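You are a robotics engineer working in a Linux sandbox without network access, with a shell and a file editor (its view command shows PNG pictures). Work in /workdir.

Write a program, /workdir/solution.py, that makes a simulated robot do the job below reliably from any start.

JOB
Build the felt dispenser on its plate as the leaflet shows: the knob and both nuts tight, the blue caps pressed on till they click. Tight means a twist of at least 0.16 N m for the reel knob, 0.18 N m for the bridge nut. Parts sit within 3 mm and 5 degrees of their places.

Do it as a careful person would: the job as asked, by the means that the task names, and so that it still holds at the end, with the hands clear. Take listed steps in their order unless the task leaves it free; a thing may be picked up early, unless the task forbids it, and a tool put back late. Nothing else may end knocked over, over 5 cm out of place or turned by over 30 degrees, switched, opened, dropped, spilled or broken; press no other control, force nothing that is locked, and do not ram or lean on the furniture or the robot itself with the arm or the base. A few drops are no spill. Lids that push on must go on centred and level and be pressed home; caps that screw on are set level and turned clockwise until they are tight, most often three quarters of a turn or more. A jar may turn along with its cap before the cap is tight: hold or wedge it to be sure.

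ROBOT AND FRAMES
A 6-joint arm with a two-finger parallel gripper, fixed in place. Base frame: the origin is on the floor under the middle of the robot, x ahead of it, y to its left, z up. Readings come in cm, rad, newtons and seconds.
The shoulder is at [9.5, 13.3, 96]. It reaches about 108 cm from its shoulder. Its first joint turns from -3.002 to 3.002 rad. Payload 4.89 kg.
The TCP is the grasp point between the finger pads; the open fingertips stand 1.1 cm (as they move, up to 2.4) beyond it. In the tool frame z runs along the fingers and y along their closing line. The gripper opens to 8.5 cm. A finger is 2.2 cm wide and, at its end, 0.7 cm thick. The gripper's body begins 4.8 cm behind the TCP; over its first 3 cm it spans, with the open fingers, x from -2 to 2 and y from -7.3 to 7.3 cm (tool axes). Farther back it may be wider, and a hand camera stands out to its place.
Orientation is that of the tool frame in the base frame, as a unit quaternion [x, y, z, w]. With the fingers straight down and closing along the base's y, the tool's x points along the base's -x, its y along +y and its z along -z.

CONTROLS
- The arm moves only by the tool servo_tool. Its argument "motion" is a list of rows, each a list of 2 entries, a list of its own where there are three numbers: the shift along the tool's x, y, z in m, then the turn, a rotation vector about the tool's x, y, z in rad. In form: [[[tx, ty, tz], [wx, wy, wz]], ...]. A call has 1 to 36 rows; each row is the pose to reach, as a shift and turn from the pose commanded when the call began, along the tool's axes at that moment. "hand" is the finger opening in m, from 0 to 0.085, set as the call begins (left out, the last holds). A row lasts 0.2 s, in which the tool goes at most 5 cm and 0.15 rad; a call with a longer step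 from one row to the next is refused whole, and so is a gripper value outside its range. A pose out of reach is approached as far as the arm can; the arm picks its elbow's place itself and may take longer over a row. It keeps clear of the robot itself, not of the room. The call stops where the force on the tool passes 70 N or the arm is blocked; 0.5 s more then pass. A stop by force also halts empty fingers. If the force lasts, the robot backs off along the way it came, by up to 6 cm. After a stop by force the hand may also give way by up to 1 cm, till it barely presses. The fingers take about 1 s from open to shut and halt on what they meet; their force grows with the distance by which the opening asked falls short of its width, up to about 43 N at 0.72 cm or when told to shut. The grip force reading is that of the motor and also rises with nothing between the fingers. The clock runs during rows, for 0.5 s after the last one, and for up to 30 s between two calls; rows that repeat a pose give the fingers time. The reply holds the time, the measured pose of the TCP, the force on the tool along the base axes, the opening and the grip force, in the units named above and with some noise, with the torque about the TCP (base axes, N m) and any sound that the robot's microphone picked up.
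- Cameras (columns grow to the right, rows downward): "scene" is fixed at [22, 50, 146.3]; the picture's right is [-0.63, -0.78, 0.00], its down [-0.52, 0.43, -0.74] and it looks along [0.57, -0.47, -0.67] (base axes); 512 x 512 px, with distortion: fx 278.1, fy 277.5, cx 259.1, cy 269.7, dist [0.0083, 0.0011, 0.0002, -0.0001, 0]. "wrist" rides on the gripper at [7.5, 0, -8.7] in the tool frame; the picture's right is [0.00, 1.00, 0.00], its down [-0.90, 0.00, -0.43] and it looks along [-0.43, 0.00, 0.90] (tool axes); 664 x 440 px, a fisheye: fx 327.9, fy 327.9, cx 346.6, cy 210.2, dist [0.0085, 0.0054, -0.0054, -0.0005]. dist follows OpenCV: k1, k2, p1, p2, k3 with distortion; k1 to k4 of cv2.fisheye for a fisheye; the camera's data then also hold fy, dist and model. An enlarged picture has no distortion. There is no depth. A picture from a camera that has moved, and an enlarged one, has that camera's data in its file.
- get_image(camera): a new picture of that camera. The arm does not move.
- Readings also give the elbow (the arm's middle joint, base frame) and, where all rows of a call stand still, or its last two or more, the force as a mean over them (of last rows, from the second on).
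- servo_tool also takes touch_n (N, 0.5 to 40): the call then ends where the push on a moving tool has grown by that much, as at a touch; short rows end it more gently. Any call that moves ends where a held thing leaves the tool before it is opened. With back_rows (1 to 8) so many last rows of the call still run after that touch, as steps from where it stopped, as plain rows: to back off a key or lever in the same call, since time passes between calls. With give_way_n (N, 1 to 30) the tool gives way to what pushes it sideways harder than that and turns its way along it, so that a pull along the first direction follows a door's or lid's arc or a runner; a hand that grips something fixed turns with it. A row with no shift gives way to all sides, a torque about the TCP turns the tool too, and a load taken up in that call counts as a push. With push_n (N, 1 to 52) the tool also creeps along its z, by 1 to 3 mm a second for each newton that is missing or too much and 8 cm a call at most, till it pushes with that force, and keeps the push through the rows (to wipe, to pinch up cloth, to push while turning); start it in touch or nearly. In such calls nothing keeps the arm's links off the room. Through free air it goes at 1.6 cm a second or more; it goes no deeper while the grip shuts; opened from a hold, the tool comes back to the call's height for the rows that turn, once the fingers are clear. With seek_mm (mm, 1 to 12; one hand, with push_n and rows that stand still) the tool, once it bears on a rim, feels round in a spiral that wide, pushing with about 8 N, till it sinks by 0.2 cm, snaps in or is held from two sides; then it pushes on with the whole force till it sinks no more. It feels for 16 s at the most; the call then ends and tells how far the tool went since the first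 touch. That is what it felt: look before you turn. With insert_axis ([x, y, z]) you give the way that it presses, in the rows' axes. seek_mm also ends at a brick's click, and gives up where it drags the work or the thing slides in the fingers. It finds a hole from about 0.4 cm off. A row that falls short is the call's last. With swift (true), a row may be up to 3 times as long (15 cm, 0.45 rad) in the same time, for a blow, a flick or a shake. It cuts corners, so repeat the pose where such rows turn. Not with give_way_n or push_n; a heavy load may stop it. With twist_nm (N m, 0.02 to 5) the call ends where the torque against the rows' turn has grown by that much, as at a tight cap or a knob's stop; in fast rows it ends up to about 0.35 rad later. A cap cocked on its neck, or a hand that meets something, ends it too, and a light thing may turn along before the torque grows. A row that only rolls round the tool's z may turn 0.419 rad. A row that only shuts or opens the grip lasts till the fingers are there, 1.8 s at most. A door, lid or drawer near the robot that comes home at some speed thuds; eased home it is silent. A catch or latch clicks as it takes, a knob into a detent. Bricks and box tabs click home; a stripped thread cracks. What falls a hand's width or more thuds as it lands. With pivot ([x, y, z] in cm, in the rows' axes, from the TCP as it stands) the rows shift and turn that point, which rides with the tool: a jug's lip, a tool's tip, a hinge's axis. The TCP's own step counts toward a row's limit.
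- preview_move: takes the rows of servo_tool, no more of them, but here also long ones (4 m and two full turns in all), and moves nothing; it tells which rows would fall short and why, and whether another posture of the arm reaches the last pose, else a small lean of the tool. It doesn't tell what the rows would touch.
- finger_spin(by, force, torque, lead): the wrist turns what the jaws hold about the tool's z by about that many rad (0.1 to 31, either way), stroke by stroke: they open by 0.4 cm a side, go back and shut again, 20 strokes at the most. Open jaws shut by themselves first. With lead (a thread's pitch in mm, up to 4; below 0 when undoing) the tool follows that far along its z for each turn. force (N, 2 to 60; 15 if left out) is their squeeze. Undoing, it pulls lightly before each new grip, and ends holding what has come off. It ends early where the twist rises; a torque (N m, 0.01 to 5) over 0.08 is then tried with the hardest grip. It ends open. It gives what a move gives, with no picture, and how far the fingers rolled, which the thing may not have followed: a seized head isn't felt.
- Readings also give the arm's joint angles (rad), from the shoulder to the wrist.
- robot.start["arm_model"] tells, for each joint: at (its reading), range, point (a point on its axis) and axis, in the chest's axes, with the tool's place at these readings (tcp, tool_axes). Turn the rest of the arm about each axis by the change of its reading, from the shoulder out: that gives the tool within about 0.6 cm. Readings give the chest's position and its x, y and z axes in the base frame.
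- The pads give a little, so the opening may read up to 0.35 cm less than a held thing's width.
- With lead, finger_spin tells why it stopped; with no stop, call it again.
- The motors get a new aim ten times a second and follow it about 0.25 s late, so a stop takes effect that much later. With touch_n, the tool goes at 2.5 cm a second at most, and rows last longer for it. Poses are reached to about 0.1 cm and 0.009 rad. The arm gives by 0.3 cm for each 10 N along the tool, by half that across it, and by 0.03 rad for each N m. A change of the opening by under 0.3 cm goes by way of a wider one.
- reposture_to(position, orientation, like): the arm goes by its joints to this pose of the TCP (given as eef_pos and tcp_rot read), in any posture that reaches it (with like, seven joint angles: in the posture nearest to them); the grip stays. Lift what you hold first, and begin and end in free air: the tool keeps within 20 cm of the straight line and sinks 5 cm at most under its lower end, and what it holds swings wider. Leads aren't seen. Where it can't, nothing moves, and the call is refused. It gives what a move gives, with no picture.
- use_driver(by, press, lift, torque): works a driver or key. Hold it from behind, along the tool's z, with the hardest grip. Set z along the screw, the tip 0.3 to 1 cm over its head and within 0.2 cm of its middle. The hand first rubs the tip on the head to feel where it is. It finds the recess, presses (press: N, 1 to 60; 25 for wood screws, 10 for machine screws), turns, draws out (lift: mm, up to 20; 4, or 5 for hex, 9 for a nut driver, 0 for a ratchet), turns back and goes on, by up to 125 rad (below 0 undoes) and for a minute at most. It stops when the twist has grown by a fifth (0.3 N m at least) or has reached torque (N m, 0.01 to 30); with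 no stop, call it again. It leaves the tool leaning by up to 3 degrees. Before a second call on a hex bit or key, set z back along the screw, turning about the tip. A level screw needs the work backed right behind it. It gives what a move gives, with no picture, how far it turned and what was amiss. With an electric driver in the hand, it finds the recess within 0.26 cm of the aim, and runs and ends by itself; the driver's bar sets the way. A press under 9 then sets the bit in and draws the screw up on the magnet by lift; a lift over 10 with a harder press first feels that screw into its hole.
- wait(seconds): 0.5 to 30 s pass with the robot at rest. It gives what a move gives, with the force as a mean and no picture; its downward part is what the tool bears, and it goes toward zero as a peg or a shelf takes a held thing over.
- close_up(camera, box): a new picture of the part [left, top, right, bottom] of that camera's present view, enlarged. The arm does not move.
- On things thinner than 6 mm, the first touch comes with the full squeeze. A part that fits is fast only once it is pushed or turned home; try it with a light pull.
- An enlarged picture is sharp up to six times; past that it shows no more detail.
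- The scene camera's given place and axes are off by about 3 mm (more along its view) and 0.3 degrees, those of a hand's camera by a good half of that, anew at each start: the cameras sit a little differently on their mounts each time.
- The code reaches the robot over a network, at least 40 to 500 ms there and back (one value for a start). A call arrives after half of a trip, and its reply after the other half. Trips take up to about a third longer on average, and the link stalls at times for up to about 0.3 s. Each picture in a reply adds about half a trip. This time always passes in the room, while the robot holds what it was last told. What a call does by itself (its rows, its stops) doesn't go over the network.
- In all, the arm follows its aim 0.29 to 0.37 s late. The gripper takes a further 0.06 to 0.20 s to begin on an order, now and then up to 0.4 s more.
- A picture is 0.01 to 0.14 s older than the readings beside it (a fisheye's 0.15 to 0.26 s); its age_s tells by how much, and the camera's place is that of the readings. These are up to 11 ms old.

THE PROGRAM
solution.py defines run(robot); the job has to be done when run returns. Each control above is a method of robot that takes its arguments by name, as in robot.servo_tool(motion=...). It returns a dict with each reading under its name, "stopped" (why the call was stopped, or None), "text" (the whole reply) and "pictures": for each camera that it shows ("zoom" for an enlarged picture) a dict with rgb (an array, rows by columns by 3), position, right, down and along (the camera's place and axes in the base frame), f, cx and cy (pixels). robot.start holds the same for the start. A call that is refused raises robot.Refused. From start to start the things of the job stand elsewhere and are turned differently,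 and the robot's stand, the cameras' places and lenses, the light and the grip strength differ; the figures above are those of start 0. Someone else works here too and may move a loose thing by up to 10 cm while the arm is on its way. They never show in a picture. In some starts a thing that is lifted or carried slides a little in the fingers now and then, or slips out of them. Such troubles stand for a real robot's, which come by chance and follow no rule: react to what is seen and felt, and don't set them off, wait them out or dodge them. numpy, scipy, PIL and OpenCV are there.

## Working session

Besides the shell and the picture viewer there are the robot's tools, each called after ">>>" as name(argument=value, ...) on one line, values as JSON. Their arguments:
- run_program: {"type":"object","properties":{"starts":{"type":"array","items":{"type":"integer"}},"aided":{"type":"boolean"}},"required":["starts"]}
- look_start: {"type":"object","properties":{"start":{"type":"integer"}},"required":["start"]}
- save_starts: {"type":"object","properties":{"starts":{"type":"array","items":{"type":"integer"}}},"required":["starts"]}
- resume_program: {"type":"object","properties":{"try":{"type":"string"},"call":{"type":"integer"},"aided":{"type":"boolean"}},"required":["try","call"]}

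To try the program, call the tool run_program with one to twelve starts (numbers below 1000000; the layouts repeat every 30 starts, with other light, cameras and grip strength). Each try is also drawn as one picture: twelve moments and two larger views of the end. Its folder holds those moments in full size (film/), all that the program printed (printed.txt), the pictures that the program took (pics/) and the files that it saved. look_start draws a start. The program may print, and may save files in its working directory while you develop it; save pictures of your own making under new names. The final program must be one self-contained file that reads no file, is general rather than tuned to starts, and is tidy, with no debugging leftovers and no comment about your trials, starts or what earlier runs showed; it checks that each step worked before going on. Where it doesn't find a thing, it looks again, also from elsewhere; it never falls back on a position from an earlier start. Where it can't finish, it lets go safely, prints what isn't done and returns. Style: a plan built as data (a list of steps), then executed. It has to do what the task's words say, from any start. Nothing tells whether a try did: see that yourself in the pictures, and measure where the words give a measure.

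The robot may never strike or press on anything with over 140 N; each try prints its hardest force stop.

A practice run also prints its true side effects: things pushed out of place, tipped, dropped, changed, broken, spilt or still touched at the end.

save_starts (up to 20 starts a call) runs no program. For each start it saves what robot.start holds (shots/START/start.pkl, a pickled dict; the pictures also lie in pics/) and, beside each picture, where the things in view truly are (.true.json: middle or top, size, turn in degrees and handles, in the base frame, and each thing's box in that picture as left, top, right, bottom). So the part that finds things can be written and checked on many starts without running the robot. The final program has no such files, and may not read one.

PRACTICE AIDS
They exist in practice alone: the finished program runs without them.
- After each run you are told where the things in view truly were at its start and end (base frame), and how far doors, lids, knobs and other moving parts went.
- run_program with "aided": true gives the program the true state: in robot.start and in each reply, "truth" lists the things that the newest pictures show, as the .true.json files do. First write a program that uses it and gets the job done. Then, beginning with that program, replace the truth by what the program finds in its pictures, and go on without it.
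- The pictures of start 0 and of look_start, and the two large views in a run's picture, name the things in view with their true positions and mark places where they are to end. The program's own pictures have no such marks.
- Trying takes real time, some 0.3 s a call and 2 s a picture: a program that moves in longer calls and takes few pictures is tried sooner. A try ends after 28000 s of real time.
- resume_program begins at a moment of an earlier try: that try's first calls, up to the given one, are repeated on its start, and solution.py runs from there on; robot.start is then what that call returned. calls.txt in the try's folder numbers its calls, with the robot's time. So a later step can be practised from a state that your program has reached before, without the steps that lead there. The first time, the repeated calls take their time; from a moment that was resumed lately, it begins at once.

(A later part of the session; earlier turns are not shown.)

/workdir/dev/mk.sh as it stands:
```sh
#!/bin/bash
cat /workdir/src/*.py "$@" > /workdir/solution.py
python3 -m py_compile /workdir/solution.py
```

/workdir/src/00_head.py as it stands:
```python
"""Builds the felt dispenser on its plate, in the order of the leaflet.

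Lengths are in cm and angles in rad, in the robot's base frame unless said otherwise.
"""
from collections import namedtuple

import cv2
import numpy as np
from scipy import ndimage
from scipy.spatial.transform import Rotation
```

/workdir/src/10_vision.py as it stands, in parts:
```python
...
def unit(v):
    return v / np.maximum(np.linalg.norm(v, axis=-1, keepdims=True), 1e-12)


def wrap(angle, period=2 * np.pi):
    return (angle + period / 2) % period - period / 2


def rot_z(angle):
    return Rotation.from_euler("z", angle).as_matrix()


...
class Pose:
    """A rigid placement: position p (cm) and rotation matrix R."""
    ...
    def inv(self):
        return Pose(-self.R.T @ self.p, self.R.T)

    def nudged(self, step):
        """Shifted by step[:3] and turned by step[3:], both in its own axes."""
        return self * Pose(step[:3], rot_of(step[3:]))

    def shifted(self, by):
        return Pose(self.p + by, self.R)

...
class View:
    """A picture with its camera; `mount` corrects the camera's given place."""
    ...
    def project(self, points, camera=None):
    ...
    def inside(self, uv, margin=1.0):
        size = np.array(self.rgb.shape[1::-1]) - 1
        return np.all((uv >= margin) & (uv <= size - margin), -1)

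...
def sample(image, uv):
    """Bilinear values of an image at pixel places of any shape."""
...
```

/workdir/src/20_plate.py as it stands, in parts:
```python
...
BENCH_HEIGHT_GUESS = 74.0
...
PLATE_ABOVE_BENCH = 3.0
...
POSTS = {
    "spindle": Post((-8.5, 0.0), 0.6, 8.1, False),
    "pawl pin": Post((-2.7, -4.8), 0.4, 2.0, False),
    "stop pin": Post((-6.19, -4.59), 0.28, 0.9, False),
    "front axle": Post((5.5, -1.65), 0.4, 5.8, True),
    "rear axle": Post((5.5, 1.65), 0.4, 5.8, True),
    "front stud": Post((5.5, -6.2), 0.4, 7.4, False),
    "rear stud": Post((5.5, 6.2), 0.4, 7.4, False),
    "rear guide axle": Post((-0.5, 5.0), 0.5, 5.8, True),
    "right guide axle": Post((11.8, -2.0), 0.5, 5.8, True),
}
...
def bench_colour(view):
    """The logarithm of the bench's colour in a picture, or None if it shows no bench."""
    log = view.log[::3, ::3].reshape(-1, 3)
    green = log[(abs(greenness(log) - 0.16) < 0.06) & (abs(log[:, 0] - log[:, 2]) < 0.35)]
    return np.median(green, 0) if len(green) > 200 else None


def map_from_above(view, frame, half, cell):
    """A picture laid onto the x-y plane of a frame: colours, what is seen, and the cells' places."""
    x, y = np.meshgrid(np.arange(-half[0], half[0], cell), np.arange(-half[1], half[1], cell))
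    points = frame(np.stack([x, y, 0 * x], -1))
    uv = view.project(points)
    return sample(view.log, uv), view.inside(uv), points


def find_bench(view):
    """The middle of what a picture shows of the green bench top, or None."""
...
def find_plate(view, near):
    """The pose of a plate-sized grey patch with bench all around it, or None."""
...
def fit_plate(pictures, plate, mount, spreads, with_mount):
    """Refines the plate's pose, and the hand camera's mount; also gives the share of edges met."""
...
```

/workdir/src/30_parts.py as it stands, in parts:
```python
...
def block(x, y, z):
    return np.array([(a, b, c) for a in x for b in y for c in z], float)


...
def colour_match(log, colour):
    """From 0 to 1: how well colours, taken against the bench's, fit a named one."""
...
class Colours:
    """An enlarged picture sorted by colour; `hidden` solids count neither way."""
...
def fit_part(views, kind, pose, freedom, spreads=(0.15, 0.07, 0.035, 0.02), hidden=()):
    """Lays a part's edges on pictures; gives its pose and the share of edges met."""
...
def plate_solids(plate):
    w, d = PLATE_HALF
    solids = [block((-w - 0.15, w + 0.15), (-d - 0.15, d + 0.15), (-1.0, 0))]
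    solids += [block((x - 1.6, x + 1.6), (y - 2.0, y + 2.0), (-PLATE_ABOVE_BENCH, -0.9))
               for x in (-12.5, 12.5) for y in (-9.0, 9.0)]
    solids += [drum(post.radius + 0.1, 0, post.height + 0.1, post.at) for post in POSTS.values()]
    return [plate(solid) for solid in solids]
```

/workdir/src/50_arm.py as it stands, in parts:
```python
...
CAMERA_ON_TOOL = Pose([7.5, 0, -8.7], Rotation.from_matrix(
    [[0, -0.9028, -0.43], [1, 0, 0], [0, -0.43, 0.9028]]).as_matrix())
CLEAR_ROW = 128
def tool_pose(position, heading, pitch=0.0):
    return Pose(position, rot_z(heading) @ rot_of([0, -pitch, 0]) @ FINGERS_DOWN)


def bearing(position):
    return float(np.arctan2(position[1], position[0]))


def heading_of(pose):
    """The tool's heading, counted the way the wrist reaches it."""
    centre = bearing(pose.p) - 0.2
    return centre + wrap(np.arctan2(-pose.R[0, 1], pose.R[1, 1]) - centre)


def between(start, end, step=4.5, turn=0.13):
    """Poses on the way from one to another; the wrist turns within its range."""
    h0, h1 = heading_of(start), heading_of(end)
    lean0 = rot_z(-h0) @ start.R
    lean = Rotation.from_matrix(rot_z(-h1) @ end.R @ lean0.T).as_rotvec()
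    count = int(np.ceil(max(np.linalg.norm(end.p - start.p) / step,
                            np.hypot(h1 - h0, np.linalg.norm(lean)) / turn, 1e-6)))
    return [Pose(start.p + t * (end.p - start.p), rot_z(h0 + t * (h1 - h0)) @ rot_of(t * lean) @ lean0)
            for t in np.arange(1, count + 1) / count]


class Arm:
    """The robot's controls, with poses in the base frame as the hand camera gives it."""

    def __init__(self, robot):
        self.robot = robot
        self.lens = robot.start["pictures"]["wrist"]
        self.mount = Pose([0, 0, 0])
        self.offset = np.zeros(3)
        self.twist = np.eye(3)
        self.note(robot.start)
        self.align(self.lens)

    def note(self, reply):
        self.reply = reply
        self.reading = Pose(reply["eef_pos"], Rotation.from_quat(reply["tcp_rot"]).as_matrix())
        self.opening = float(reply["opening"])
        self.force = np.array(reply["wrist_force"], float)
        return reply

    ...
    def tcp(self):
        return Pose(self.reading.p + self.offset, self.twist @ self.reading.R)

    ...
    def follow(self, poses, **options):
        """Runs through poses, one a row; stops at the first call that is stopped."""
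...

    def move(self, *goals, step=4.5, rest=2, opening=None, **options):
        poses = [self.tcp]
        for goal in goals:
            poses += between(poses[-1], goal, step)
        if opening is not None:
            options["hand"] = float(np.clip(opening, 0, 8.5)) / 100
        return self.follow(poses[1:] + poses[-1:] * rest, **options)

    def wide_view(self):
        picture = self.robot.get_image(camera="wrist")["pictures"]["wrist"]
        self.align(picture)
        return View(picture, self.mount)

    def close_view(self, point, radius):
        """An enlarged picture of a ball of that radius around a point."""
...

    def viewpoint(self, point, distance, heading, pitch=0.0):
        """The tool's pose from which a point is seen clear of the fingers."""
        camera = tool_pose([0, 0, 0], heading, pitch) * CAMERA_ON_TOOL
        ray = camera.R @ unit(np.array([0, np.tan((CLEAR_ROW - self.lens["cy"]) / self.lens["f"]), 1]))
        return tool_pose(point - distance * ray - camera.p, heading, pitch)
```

```bash
cd /workdir; cat > src/40_hand.py <<'E'
# --------------------------------------------------------------------------
# The hand's shape, and what is in its way
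# --------------------------------------------------------------------------

LEAFLET_HALF_WIDTH, LEAFLET_DEPTH, LEAFLET_HEIGHT = 20.8, 14.9, 25.9


def tip_reach(opening):
    """How far the fingertips stand beyond the TCP."""
    return 2.42 - 5.715 + np.sqrt(5.715**2 - (opening / 2 - 0.5)**2)


def hand_boxes(opening):
    """Rows of x range, |y| range and lowest z in the tool frame; the boxes go on upward."""
    y, tip = opening / 2, tip_reach(opening)
    return np.array([(-1.1, 1.1, y, y + 0.8, tip),
                     (-1.1, 1.1, y, y + 1.5, tip - 1.3),
                     (-1.5, 1.5, y, y + 3.0, tip - 3.6),
                     (-2.0, 2.0, y, min(y + 4.5, 7.3), tip - 5.7),
                     (-2.0, 2.0, 0, 7.3, -4.8),
                     (-3.8, 3.8, 0, 4.5, -6.5),
                     (2.0, 10.5, 0, 1.8, -7.6),
                     (-6.0, 6.0, 0, 6.0, -14.0)])


def hand_solids(tcp, opening):
    """The parts of the hand that its own camera sees."""
    return [tcp(block((x0, x1), (side * y0, side * y1), (-6.0, z)))
            for x0, x1, y0, y1, z in hand_boxes(opening)[:5] for side in (-1, 1)]


def clearance(tcp, boxes, points):
    """The least distance between the hand's boxes and obstacle points."""
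    points = points[np.hypot(*(points[:, :2] - tcp.p[:2]).T) < 22]
    if not len(points):
        return 9.0
    x, y, z = tcp.inv()(points).T[:, :, None]
    dx = np.maximum(np.maximum(boxes[:, 0] - x, x - boxes[:, 1]), 0)
    dy = np.maximum(np.maximum(boxes[:, 2] - abs(y), abs(y) - boxes[:, 3]), 0)
    return float(np.sqrt((dx**2 + dy**2 + np.maximum(z - boxes[:, 4], 0)**2).min()))


def roof(solids, pitch=0.7):
    """Points that cover convex solids from above."""
    points = [np.zeros((0, 3))]
    for solid in solids:
        hull = cv2.convexHull(solid[:, :2].astype(np.float32))[:, 0].astype(float)
        ahead = np.roll(hull, -1, 0)
        grid = np.stack(np.meshgrid(*[np.arange(low, high, pitch) for low, high
                                      in zip(hull.min(0), hull.max(0))]), -1).reshape(-1, 1, 2)
        side = (ahead - hull)[:, 0] * (grid - hull)[..., 1] - (ahead - hull)[:, 1] * (grid - hull)[..., 0]
        flat = [grid[(side >= 0).all(1) | (side <= 0).all(1), 0]]
        flat += [np.linspace(a, b, int(np.linalg.norm(b - a) / pitch) + 1, endpoint=False)
                 for a, b in zip(hull, ahead)]
        flat = np.vstack(flat)
        points.append(np.c_[flat, np.full(len(flat), solid[:, 2].max())])
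    return np.vstack(points)


def leaflet_points(leaflet):
    x, t = np.meshgrid(np.linspace(-1, 1, 30) * (LEAFLET_HALF_WIDTH + 0.5), np.linspace(0, 1, 22))
    face = np.c_[x.ravel(), LEAFLET_DEPTH * t.ravel() - 0.3, LEAFLET_HEIGHT * t.ravel() + 0.3]
    return leaflet(np.vstack([face, face[::3] * [1, 1.3, 0.01]]))


class BenchMap:
    """The bench top as several pictures show it from above."""
    CELL = 0.5

    def __init__(self, views, frame):
        self.frame = frame
        sums = 0
        for view in views:
            colour = bench_colour(view)
            log, seen, self.points = map_from_above(view, frame, (75, 50), self.CELL)
            if colour is not None:
                sums = sums + seen * np.array([np.ones(seen.shape), colour_match(log - colour, "bench"),
                                               colour_match(log - colour, "white")])
        self.green, self.white = (sums[1:] / np.maximum(sums[0], 1)).astype(np.float32)
        self.outline = cv2.convexHull(
            self.points[ndimage.binary_opening(self.green > 0.6, iterations=3)][:, :2].astype(np.float32))

    def depth_inside(self, point):
        return cv2.pointPolygonTest(self.outline, (float(point[0]), float(point[1])), True)

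    def leaflet(self):
        """The pose of the middle of the leaflet's lower edge, y pointing to its back, or None."""
        x, y = np.meshgrid(*[np.arange(-26, 26.1, self.CELL)] * 2)
        best = (0.25, None)
        for yaw in np.radians(np.arange(-50, 51, 2.0)):
            u, v = x * np.cos(yaw) + y * np.sin(yaw), y * np.cos(yaw) - x * np.sin(yaw)
            sheet = (abs(u) < LEAFLET_HALF_WIDTH) & (v > 0) & (v < 2)
            around = (abs(u) < LEAFLET_HALF_WIDTH + 4) & (v > -2) & (v < 2) & ~sheet
            score = (cv2.filter2D(self.white, -1, sheet / sheet.sum())
                     * cv2.filter2D(self.green, -1, around / around.sum()))
            if score.max() > best[0]:
                best = (score.max(), Pose(self.points.reshape(-1, 3)[score.argmax()],
                                          self.frame.R @ rot_z(yaw)))
        return best[1]
E
python3 - <<'E'
import re
s=open('/workdir/src/50_arm.py').read()
s=s.replace('''class Arm:
''','''class Reach:
    """How far the arm can stretch, from the robot's own model of it."""

    def __init__(self, start):
        model = start["arm_model"]
        base, shoulder, _, elbow, wrist, cross, flange = np.array(model["point"], float)
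        side = np.array(model["axis"][1], float)

        def in_plane(v):
            return np.linalg.norm(v - (v @ side) * side)

        self.base = base + start["chest position"]
        self.length = in_plane(elbow - shoulder) + in_plane(wrist - elbow)
        self.aside = (cross - base) @ side
        along = np.array(model["tool_axes"][2], float)
        self.hand = (np.array(model["tcp"]) - cross) @ along
        self.link = np.linalg.norm(np.cross(flange - cross, along))

    def spare(self, pose):
        """How much further the upper arm and forearm could stretch at this pose."""
        along = pose.R[:, 2]
        cross = pose.p - self.hand * along - self.base
        turn = bearing(cross) - np.arcsin(min(self.aside / max(np.hypot(*cross[:2]), 1e-6), 1))
        side = np.array([-np.sin(turn), np.cos(turn), 0])
        wrist = cross - self.aside * side - self.link * unit(np.cross(along, side))
        return self.length - 1.2 - np.linalg.norm(wrist)

    def limited(self, pose):
        """The pose, drawn in toward the robot as far as it has to be."""
        for _ in range(4):
            lack = -self.spare(pose)
            if lack > 0:
                pose = pose.shifted(-1.1 * lack * unit((pose.p - self.base) * [1, 1, 0]))
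        return pose


class Arm:
''')
s=s.replace('''        self.mount = Pose([0, 0, 0])
''','''        self.reach = Reach(robot.start)
        self.mount = Pose([0, 0, 0])
''')
s=s.replace('''            poses += between(poses[-1], goal, step)
''','''            poses += [self.reach.limited(pose) for pose in between(poses[-1], goal, step)]
''')
s=s.replace("def between(start, end, step=4.5, turn=0.13)","def between(start, end, step=4.2, turn=0.13)").replace("step=4.5, rest=2","step=4.2, rest=2")
s=s[:s.index("    def viewpoint")]+'''    def viewpoint(self, point, distance, heading, pitch=0.0):
        """The tool's pose that sees a point clear of the fingers; it leans if the point is far."""
        ray = unit(np.array([0, np.tan((CLEAR_ROW - self.lens["cy"]) / self.lens["f"]), 1]))
        for extra in np.arange(0, 0.7, 0.05):
            facing = heading + min(extra / 0.15, 1) * wrap(bearing(point) - heading)
            camera = tool_pose([0, 0, 0], facing, pitch + extra) * CAMERA_ON_TOOL
            pose = tool_pose(point - distance * (camera.R @ ray) - camera.p, facing, pitch + extra)
            if self.reach.spare(pose) > 0:
                break
        return pose

    def set_fingers(self, opening):
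        return self.follow([self.tcp], hand=float(np.clip(opening, 0, 8.5)) / 100)

    def home_in(self, goal, tolerance=0.05, tries=3):
        """Moves to a pose and corrects what the arm misses it by."""
        for _ in range(tries):
            miss = goal.inv() * self.tcp
            if np.linalg.norm(miss([0, 0, 3.0])[:2]) < tolerance and abs(miss.p[2]) < 2 * tolerance:
                break
            self.move(goal, rest=1)
'''
open('/workdir/src/50_arm.py','w').write(s)
E
cat > src/60_cell.py <<'E'
# --------------------------------------------------------------------------
# The work cell: what stands where, and how the hand gets about
# --------------------------------------------------------------------------

class Unfinished(Exception):
    """The job cannot be carried on."""


SURVEY_STATIONS = [(-42, -3), (-42, 20), (-14, 20), (14, 20), (42, 20), (42, -3), (14, -3), (-14, -3)]
# Looks at the plate: place along it, distance, heading against the bench's, pitch.
PLATE_LOOKS = [(0, 42, 0, 0), (-6, 20, 0, 0), (-2, 28, -1.3, 0.3), (8, 22, -1.3, 0),
               (6, 22, 0, 0.4), (3, 28, 1.3, 0.3), (4, 24, 2.1, 0)]


class Cell:
    def __init__(self, arm):
        self.arm = arm
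        self.plate = None
        self.fixed = np.zeros((0, 3))
        self.loose = []
        self.built = []

    @property
    def level(self):
        return self.plate.p[2] - PLATE_ABOVE_BENCH

    def explore(self):
        """Finds the plate, the leaflet and the parts, and calibrates the hand camera."""
        arm = self.arm
        self.plate = self.find_plate_roughly()
        self.heading = wrap(self.plate.yaw + np.pi / 2)
        self.frame = self.plate.shifted([0, 0, -PLATE_ABOVE_BENCH])
        pictures = [self.view_bench(self.frame([*at, 0]), 45, 19).picture for at in SURVEY_STATIONS]
        self.bench = BenchMap([View(picture) for picture in pictures], self.frame)
        leaflet = self.bench.leaflet()
        DBG("leaflet", leaflet and self.frame.inv()(leaflet.p).round(1), leaflet and round(wrap(leaflet.yaw - self.frame.yaw), 2))
        self.leaflet = leaflet_points(leaflet) if leaflet else np.zeros((0, 3))
        self.fixed = np.vstack([roof(plate_solids(self.plate)), self.leaflet])
        self.measure_plate()
        self.fixed = np.vstack([roof(plate_solids(self.plate)), self.leaflet])
        for picture in pictures:
            self.take_in(View(picture, arm.mount), forget=False)
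        DBG("loose", [(s.kind.name, round(s.score, 2)) for s in self.loose])

    def find_plate_roughly(self):
        """Tries the scene camera, then the hand camera from several places."""
        arm = self.arm
        view = View(arm.robot.start["pictures"]["scene"])
        middle = find_bench(view)
        facing = bearing(arm.tcp.p if middle is None else middle)
        for turn in (None, 0.0, 0.5, -0.5, 1.0, -1.0):
            if turn is not None:
                point = rot_z(facing + turn) @ [65, 0, BENCH_HEIGHT_GUESS]
                self.travel(arm.viewpoint(point, 50, facing + turn), opening=8.5)
                view = arm.wide_view()
                middle = find_bench(view)
            plate = None if middle is None else find_plate(view, middle)
            if plate:
                return plate if plate.R[:2, 1] @ plate.p[:2] > 0 else plate.nudged([0, 0, 0, 0, 0, np.pi])
        raise Unfinished("the plate was not found")

    def measure_plate(self):
        arm, pictures = self.arm, []
        for along, distance, turn, pitch in PLATE_LOOKS:
            point = self.frame([along, 0, PLATE_ABOVE_BENCH + 1.5])
            self.travel(arm.viewpoint(point, distance, self.heading + turn, pitch))
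            pictures.append(arm.close_view(point, 0.45 * distance).picture)
            if len(pictures) == 1:
                rough = find_plate(View(pictures[0]), self.plate.p) or self.plate
                fits = [fit_plate(pictures, rough.nudged([0, 0, 0, 0, 0, flip]), arm.mount,
                                  (0.8, 0.4, 0.2, 0.1), False) for flip in (0, np.pi)]
                self.plate = max(fits, key=lambda fit: fit[2])[0]
        self.plate, arm.mount, share = fit_plate(pictures, self.plate, arm.mount, (0.2, 0.1, 0.05, 0.03), True)
        DBG("plate", self.plate.p.round(3), round(self.plate.yaw, 4), arm.mount.p.round(3), Rotation.from_matrix(arm.mount.R).as_rotvec().round(4), round(share, 2))
        if share < 0.55:
            raise Unfinished("the plate's posts could not be made out")

    def obstacles(self, without=None):
        things = [thing for thing in self.loose + self.built if thing is not without]
        return np.vstack([self.fixed, roof([t.pose(solid) for t in things for solid in t.kind.solids])])

    def travel(self, goal, load=None, opening=None):
        """Goes up as far as needed, across, and down to a pose; `load` is (kind, pose in the hand)."""
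        arm, start = self.arm, self.arm.tcp
        boxes = np.vstack([hand_boxes(arm.opening), hand_boxes(arm.opening if opening is None else opening)])
        if load:
            shape = load[1](np.vstack(load[0].solids))
            boxes = np.vstack([boxes, (shape[:, 0].min(), shape[:, 0].max(), 0,
                                       abs(shape[:, 1]).max(), shape[:, 2].max())])
        points = self.obstacles()
        floor = (self.level if self.plate else BENCH_HEIGHT_GUESS) + 6.5 + boxes[:, 4].max()
        if not len(points):
            floor += 26
        for height in floor + np.arange(0, 40, 1.5):
            a, b = (Pose([*pose.p[:2], max(pose.p[2], height)], pose.R) for pose in (start, goal))
            if all(clearance(arm.reach.limited(pose), boxes, points) > 1.5 for pose in [a] + between(a, b, 2.0)):
                break
        stops = [pose for pose, end in ((a, start), (b, goal)) if pose.p[2] > end.p[2] + 0.05]
        if opening is not None and opening > arm.opening + 0.2 and a in stops:
            arm.move(stops.pop(0), rest=0)
        return arm.move(*stops, goal, opening=opening)

    def view_bench(self, point, distance, radius):
        self.travel(self.arm.viewpoint(point, distance, self.heading), opening=8.5)
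        return self.arm.close_view(point, radius)

    def hidden_in(self, view):
        """Solids that hide the bench in a picture of the hand camera."""
        return (plate_solids(self.plate) + hand_solids(view.given * CAMERA_ON_TOOL.inv(), 8.5)
                + [thing.pose(solid) for thing in self.built for solid in thing.kind.solids])

    def wanted(self):
        done = [thing.kind for thing in self.built]
        return [kind for kind in KINDS if done.count(kind) < sum(step.kind is kind for step in PLAN)]

    def take_in(self, view, forget=True):
        """Brings the list of loose parts up to date with a picture; gives those that it shows."""
        colour = bench_colour(view)
        if colour is None:
            return []
        hidden = self.hidden_in(view)
        colours = Colours(view, colour, hidden)
        found = []
        for kind in self.wanted():
            for seen in colours.find(kind, self.level):
                if seen.score > 0.25 and self.bench.depth_inside(seen.pose.p) > 0:
                    pose, share = fit_part([view], kind, seen.pose, upright_freedom(kind, 0.3),
                                           (0.15, 0.07, 0.04), hidden)
                    if share > 0.62:
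                        found.append(Sighting(kind, pose, share * seen.score**0.25))
        found = distinct(found)
        if forget:
            def in_sight(thing):
                uv = view.project(thing.pose(np.vstack(thing.kind.solids)))
                return view.inside(uv, 8).all() and sample(colours.known, uv).mean() > 0.8
            kept = [old for old in self.loose if not in_sight(old) and not any(overlap(old, new) for new in found)]
            self.loose = found + kept
        else:
            self.loose = distinct(self.loose + found)
        return found


def upright_freedom(kind, shift):
    return [shift, shift, 0, 0, 0, 0.3 * (kind.period > 0)]


def overlap(a, b):
    reach = max(min(thing.kind.radius, 2.0 if thing.kind.period > 2 else 9) for thing in (a, b))
    return np.linalg.norm(a.pose.p[:2] - b.pose.p[:2]) < reach + 0.5


def distinct(sightings):
    """Of sightings that claim the same spot, the best."""
    kept = []
    for sighting in sorted(sightings, key=lambda s: -s.score):
        if not any(overlap(sighting, other) for other in kept):
            kept.append(sighting)
    return kept
E
cat > src/70_job.py <<'E'
# --------------------------------------------------------------------------
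# The plan, and the work
# --------------------------------------------------------------------------

# place: on the plate; seat: height of the part's foot there; entry: height at which it meets
# its post; turn: its direction on the plate; finish: what makes it fast.
Step = namedtuple("Step", "panel kind place seat entry turn finish torque", defaults=(None, None, None))


def onto(panel, kind, post, seat, **more):
    return Step(panel, kind, POSTS[post].at, seat, more.pop("entry", POSTS[post].height), **more)


PLAN = [
    onto(2, RATCHET, "spindle", 0.0),
    onto(3, PAWL, "pawl pin", 0.0, turn=np.radians(162.8)),
    onto(4, FLANGE, "spindle", 2.0),
    onto(5, FELT, "spindle", 2.3),
    onto(6, FLANGE, "spindle", 4.6),
    onto(7, KNOB, "spindle", 7.2, finish="screw", torque=0.26),
    onto(8, PINCH, "front axle", 1.9),
    onto(8, KNURLED, "rear axle", 1.9),
    onto(9, SPACER, "rear stud", 0.0),
    onto(9, SPACER, "front stud", 0.0),
    Step(10, BAR, (5.5, 0.0), 5.0, POSTS["rear stud"].height, turn=np.pi / 2),
    onto(11, NUT, "rear stud", 6.2, finish="screw", torque=0.28),
    onto(11, NUT, "front stud", 6.2, finish="screw", torque=0.28),
    onto(12, GUIDE, "rear guide axle", 1.9),
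    onto(12, GUIDE, "right guide axle", 1.9),
    onto(13, CAP, "rear guide axle", 5.0, finish="press"),
    onto(13, CAP, "right guide axle", 5.0, finish="press"),
]

WRIST_RANGE = 2.6
FINGER_GAP = 1.4


def grip_pose(thing, heading, pitch=0.0, along=0.0):
    """The tool's pose for taking hold of an upright part."""
    kind = thing.kind
    pad = thing.pose([along, 0, kind.tips + 0.6 + 0.6 * abs(pitch)])
    return tool_pose(pad, heading, pitch).nudged([0, 0, 0.6 - tip_reach(kind.width), 0, 0, 0])


def headings_around(point):
    return bearing(point) - 0.2 + np.linspace(-WRIST_RANGE, WRIST_RANGE, 53)


def in_wrist_range(pose):
    return abs(heading_of(pose) - bearing(pose.p) + 0.2) <= WRIST_RANGE + 1e-6


class Builder:
    def __init__(self, robot):
        self.robot = robot
        self.arm = Arm(robot)
        self.cell = Cell(self.arm)
        self.held = None

    def seat_of(self, step):
        return self.cell.plate * Pose([*step.place, step.seat], rot_z(step.turn or 0.0))

    # ---- finding and taking a part

    def find(self, kind):
        """A fresh sighting of a loose part of this kind."""
        cell = self.cell
        for _ in range(3):
            known = sorted((s for s in cell.loose if s.kind is kind), key=lambda s: -s.score)
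            for old in known:
                view = cell.view_bench(old.pose([0, 0, 1]), 32, 12.5)
                seen = [s for s in cell.take_in(view) if s.kind is kind]
                if seen:
                    return min(seen, key=lambda s: np.linalg.norm(s.pose.p - old.pose.p))
            DBG("lost", kind.name)
            for at in SURVEY_STATIONS:
                if any(s.kind is kind for s in cell.take_in(cell.view_bench(cell.frame([*at, 0]), 45, 19))):
                    break
        raise Unfinished(f"no {kind.name} was found")

    def placings(self, step, grip):
        """Tool poses that seat a part held so (its pose in the tool frame)."""
        seat = self.seat_of(step)
        if step.turn is None:
            turns = np.radians(np.arange(0, 360, 5))
        else:
            turns = np.arange(0, 2 * np.pi - 0.1, step.kind.period)
        poses = [seat.nudged([0, 0, 0, 0, 0, turn]) * grip.inv() for turn in turns]
        return [pose for pose in poses if in_wrist_range(pose)]

    def best_placing(self, step, grip, points):
        boxes = np.vstack([hand_boxes(step.kind.width + gap) for gap in (0, FINGER_GAP)])
        boxes = boxes[boxes[:, 2] > 0] if step.kind is RATCHET else boxes
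        rated = [(min(clearance(pose, boxes, points), 0.5)
                  - 0.1 * abs(wrap(heading_of(pose) - self.cell.heading)), pose)
                 for pose in self.placings(step, grip)]
        return max(rated, key=lambda r: r[0], default=(-9, None))

    def plan_grip(self, step, thing):
        """(heading, pitch, place along the part) of the best grip; upright and central if it can be."""
        kind, reach = thing.kind, self.arm.reach
        points = self.cell.obstacles(without=thing)
        boxes = np.vstack([hand_boxes(kind.width + gap) for gap in (0, FINGER_GAP)])
        if kind in (BAR, KNOB):
            headings = thing.pose.yaw + np.arange(0, 2 * np.pi - 0.1, kind.period)
        else:
            headings = headings_around(thing.pose.p)
        best = (-9, None)
        for pitch in (0, 0.12, 0.2, 0.28, 0.36, 0.44, 0.52, 0.6):
            for along in (0, -3, 3, -5.5, 5.5) if kind is BAR else (0,):
                for heading in headings:
                    pose = grip_pose(thing, heading, pitch, along)
                    if not in_wrist_range(pose) or reach.spare(pose.shifted([0, 0, 4])) < 0:
                        continue
                    room = min(clearance(pose.shifted([0, 0, up]), boxes, points) for up in (0, 2))
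                    rating = (min(room, 1.0) - 0.05 * abs(wrap(heading - bearing(pose.p)))
                              - 0.5 * (pitch > 0 or along != 0) - 0.5 * pitch - 0.02 * abs(along) - 2 * (room < 0.15))
                    if kind is PAWL and not pitch:
                        rating += 0.3 * np.cos(wrap(thing.pose.yaw - heading - np.pi)) - 0.3
                        if rating > best[0]:
                            rating += self.best_placing(step, pose.inv() * thing.pose, points)[0] - 0.5
                    if rating > best[0]:
                        best = (rating, (heading, pitch, along))
            if best[0] > 0.45 - 0.5 * pitch:
                break
        DBG("grip", kind.name, self.cell.frame.inv()(thing.pose.p)[:2].round(1), round(best[0], 2), np.round(best[1], 2))
        return best[1]

    def take(self, step, thing, grip):
        """Takes hold of a part; False if it is no longer there."""
        arm, cell, kind = self.arm, self.cell, thing.kind
        cell.travel(arm.reach.limited(grip_pose(thing, *grip).shifted([0, 0, kind.height - kind.tips + 3.5])),
                    opening=kind.width + FINGER_GAP)
        view = arm.close_view(thing.pose([0, 0, kind.height / 2]), kind.radius + 1.2)
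        pose, share = fit_part([view], kind, thing.pose, upright_freedom(kind, 0.3),
                               hidden=hand_solids(arm.tcp, arm.opening))
        DBG(" near", (pose.p - thing.pose.p)[:2].round(2), round(share, 2))
        if share < 0.5:
            return False
        heading = grip[0] + wrap(pose.yaw - thing.pose.yaw)
        goal = grip_pose(Sighting(kind, pose, share), heading, *grip[1:])
        arm.move(goal.shifted([0, 0, kind.height - kind.tips + 0.6]), rest=0)
        if arm.move(goal, step=0.6, rest=1, touch_n=8)["stopped"]:
            DBG(" touched", arm.reply["stopped"], (arm.tcp.p - goal.p).round(2))
            arm.move(goal.shifted([0, 0, 6]))
            return False
        arm.home_in(goal)
        arm.set_fingers(0)
        held = arm.tcp.inv() * pose
        DBG(" closed", arm.opening, arm.reply["gripper_force"], held.p.round(2), arm.force)
        if abs(arm.opening - kind.width + 0.1) > 0.45:
            arm.set_fingers(kind.width + FINGER_GAP)
            arm.move(goal.shifted([0, 0, 6]))
            return False
        held.p[1] = 0
        cell.loose = [other for other in cell.loose if other is not thing]
        self.held = (kind, held)
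        self.look_at_held()
        return True

    def look_at_held(self):
        arm, (kind, held) = self.arm, self.held
        view = arm.close_view((arm.tcp * held)([0, 0, kind.height / 2]), min(kind.radius, 4.5) + 1.0)
        hidden = hand_solids(arm.tcp, arm.opening + 0.1)
        spin = 0.3 * (kind.period > 0)
        KEEP("held", kind.name, view.picture, held.p, held.R, arm.opening, arm.mount.p, arm.mount.R)
        for name, freedom in (("xy", [0.3, 0.3, 0, 0, 0, spin]), ("all", [0.3, 0.3, 0.3, 0.05, 0.05, spin])):
            pose, share = fit_part([view], kind, arm.tcp * held, freedom, hidden=hidden)
            seen = arm.tcp.inv() * pose
            DBG("   held", name, (seen.p - held.p).round(2), np.degrees(Rotation.from_matrix(seen.R @ held.R.T).as_rotvec()).round(1), round(share, 2), arm.opening)
            if name == "xy":
                result = seen
        return result

    # ---- putting it down or in its place

    def set_aside(self):
        """Stands the held part on a free spot of the bench, well within reach."""
        arm, cell, (kind, held) = self.arm, self.cell, self.held
        now = arm.tcp * held
        points = cell.obstacles()
        tree = cKDTree(points[:, :2])
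        spots = cell.bench.points[::4, ::4].reshape(-1, 3) * [1, 1, 0] + [0, 0, cell.level]
        room = np.minimum(tree.query(spots[:, :2])[0], [cell.bench.depth_inside(p) for p in spots])
        away = np.hypot(*(spots - arm.reach.base)[:, :2].T)
        rating = (np.minimum(room - kind.radius, 5) - 0.04 * np.linalg.norm(spots - now.p, axis=1)
                  - 9 * ((away < 45) | (away > 82)))
        boxes = hand_boxes(kind.width + FINGER_GAP)
        for spot in spots[np.argsort(-rating)[:40]]:
            pose = Pose(spot, rot_z(now.yaw + bearing(spot) - bearing(now.p)))
            goal = pose * held.inv()
            if clearance(goal, boxes, points) > 1.0:
                break
        cell.travel(goal.shifted([0, 0, 1.2]), self.held)
        arm.move(goal.shifted([0, 0, -0.3]), step=0.25, rest=0, touch_n=4)
        arm.set_fingers(kind.width + FINGER_GAP)
        arm.move(arm.tcp.shifted([0, 0, kind.height + 2]), rest=0)
        cell.loose.append(Sighting(kind, pose, 2.0))
        self.held = None

    def fetch(self, step):
        for _ in range(6):
            thing = self.find(step.kind)
            grip = self.plan_grip(step, thing)
            if grip and self.take(step, thing, grip):
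                if not any(grip[1:]):
                    return
                self.set_aside()
        raise Unfinished(f"the {step.kind.name} could not be picked up")

    def install(self, step):
        arm, cell, kind = self.arm, self.cell, step.kind
        rating, goal = self.best_placing(step, self.held[1], cell.obstacles())
        above = [0, 0, step.entry - step.seat + 0.6]
        cell.travel(goal.shifted(above), self.held)
        held = self.look_at_held()
        seat = self.seat_of(step)
        turn = wrap((arm.tcp * held).yaw - seat.yaw, kind.period) if step.turn is not None else 0.0
        goal = Pose(goal.p, rot_z(-turn) @ goal.R)
        goal = goal.shifted(seat.p - (goal * held).p)
        arm.home_in(goal.shifted(above))
        DBG(" hover", round(rating, 2), round(heading_of(goal) - cell.heading, 2), (arm.tcp.p - goal.p - above).round(2))
        arm.move(goal.shifted([0, 0, -0.15]), step=0.35, rest=0, touch_n=8)
        DBG(" down", (arm.tcp.p - goal.p).round(2), arm.force, arm.reply["stopped"])
        if step.finish == "screw":
            for _ in range(3):
                arm.note(self.robot.finger_spin(by=30, torque=step.torque, lead=1.25, force=15))
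                DBG(" spin", (arm.tcp.p - goal.p).round(2), TEXT(arm.reply))
                if arm.reply["stopped"]:
                    break
        if step.finish == "press":
            for force in (20, 35):
                arm.follow([arm.tcp] * 8, push_n=force)
                DBG(" press", (arm.tcp.p - goal.p).round(2), arm.force, TEXT(arm.reply))
        arm.set_fingers(kind.width + FINGER_GAP)
        self.held = None
        arm.move(arm.tcp.shifted([0, 0, kind.height - kind.tips + 3.5]))
        view = arm.close_view(seat([0, 0, kind.height / 2]), min(kind.radius, 5) + 1.2)
        pose, share = fit_part([view], kind, seat, [0.03, 0.03, 0.4, 0, 0, 0.3 * (kind.period > 0)],
                               (0.25, 0.12, 0.06, 0.03), hand_solids(arm.tcp, arm.opening))
        DBG(" check", (seat.inv() * pose).p.round(2), round(np.degrees(pose.yaw - seat.yaw), 1), round(share, 2))
        cell.built.append(Sighting(kind, seat, 1.0))


def run(robot):
    builder = Builder(robot)
    builder.cell.explore()
    for step in PLAN:
        builder.fetch(step)
        builder.install(step)
    builder.arm.move(builder.arm.tcp.shifted([0, 0, 10]))
E
sed -i 's/^from scipy.spatial.transform import Rotation/from scipy.spatial import cKDTree\nfrom scipy.spatial.transform import Rotation/' src/00_head.py
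cat > dev/dbg.py <<'E'


import pickle as _pk, time as _tm, traceback as _tb
_KEPT=[]; _LOG=open('dbg.txt','w'); _R=[None,0]
def DBG(*a): print(f'[{_R[1]}]',*a,file=_LOG,flush=True)
def KEEP(*a): _KEPT.append(a)
def TEXT(r):
    skip=('time','eef_pos','tcp_rot','wrist_force','opening','gripper_force','joint angles','elbow','joints allow','chest')
    return str(r['stopped'])+' | '+' | '.join(l for l in r['text'].split('\n') if not l.startswith(skip))
class _Spy:
    def __init__(s,r): s._r=r; s.start=r.start; s.Refused=r.Refused
    def __getattr__(s,n):
        f=getattr(s._r,n)
        def g(**k):
            r=f(**k); _R[1]+=1
            t=TEXT(r)
            if n in('servo_tool',) and (r['stopped'] or t.count('|')>1): DBG('      ~',n,{a:b for a,b in k.items() if a!='motion'},t)
            return r
        return g
_run=run
def run(robot):
    t=_tm.process_time()
    try: _run(_Spy(robot))
    except Exception: DBG(_tb.format_exc()); raise
    finally:
        DBG('cpu',round(_tm.process_time()-t)); _pk.dump(_KEPT,open('kept.pkl','wb'))
E
dev/mk.sh dev/dbg.py
```

```text
(no output)
```

>>> run_program(starts=[2])

```text
start 2: the program ran to its end; ended at 1065 s after 383 calls; force stops 0; side effects: none; picture: runs/011_start2/film.png
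truly, at the start (base frame, cm): ratchet wheel middle [42.1, 33.5, 75.0], turned -93.0 degrees; pawl middle [63.6, 33.2, 75.4], turned 177.0 degrees; reel flange middle [54.1, 27.7, 75.3], turned -95.0 degrees; reel flange middle [57.8, 42.4, 75.3], turned 90.0 degrees; felt reel middle [75.3, 41.5, 75.1], turned -16.0 degrees; guide roller middle [40.8, 1.7, 75.5], turned -63.0 degrees; spacer middle [52.5, -30.3, 76.5], turned -103.0 degrees; guide roller middle [66.8, -30.6, 75.5], turned -135.0 degrees; spacer middle [51.4, -36.9, 76.5], turned 78.0 degrees; knurled roller middle [54.6, -18.4, 75.5], turned 80.0 degrees; pinch roller middle [70.8, -20.8, 75.5], turned -143.0 degrees; bridge bar middle [67.5, -8.2, 74.6], turned -39.0 degrees; reel knob middle [65.7, 25.8, 75.5], turned 109.0 degrees; axle cap middle [43.8, -35.1, 74.8], turned 122.0 degrees; bridge nut middle [48.6, -25.8, 75.0], turned -162.0 degrees; axle cap middle [48.2, -18.4, 74.8], turned -27.0 degrees
truly, at the end (base frame, cm): pawl middle [49.8, 9.7, 78.4], turned 73.0 degrees; reel flange middle [54.0, 13.5, 80.3], turned -123.0 degrees; reel flange middle [54.0, 13.5, 82.8], turned 57.0 degrees; felt reel middle [54.0, 13.6, 80.4], turned -43.0 degrees; guide roller middle [52.0, -6.8, 80.4], turned -69.0 degrees; spacer middle [47.7, -0.5, 79.5], turned -77.0 degrees; guide roller middle [59.0, 5.5, 80.4], turned -155.0 degrees; spacer middle [60.2, -0.5, 79.5], turned 123.0 degrees; knurled roller middle [55.6, -0.5, 80.4], turned 95.0 degrees; pinch roller middle [52.3, -0.5, 80.4], turned -128.0 degrees; bridge bar middle [54.1, -0.5, 83.8], turned -91.0 degrees; reel knob middle [54.0, 13.5, 85.6], turned 62.0 degrees; axle cap middle [52.0, -6.8, 82.8], turned 158.0 degrees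; bridge nut middle [60.4, -1.0, 85.4], turned -118.0 degrees; axle cap middle [59.0, 5.5, 82.8], turned -12.0 degrees; bridge nut middle [47.5, -0.5, 85.4], turned -123.0 degrees
```

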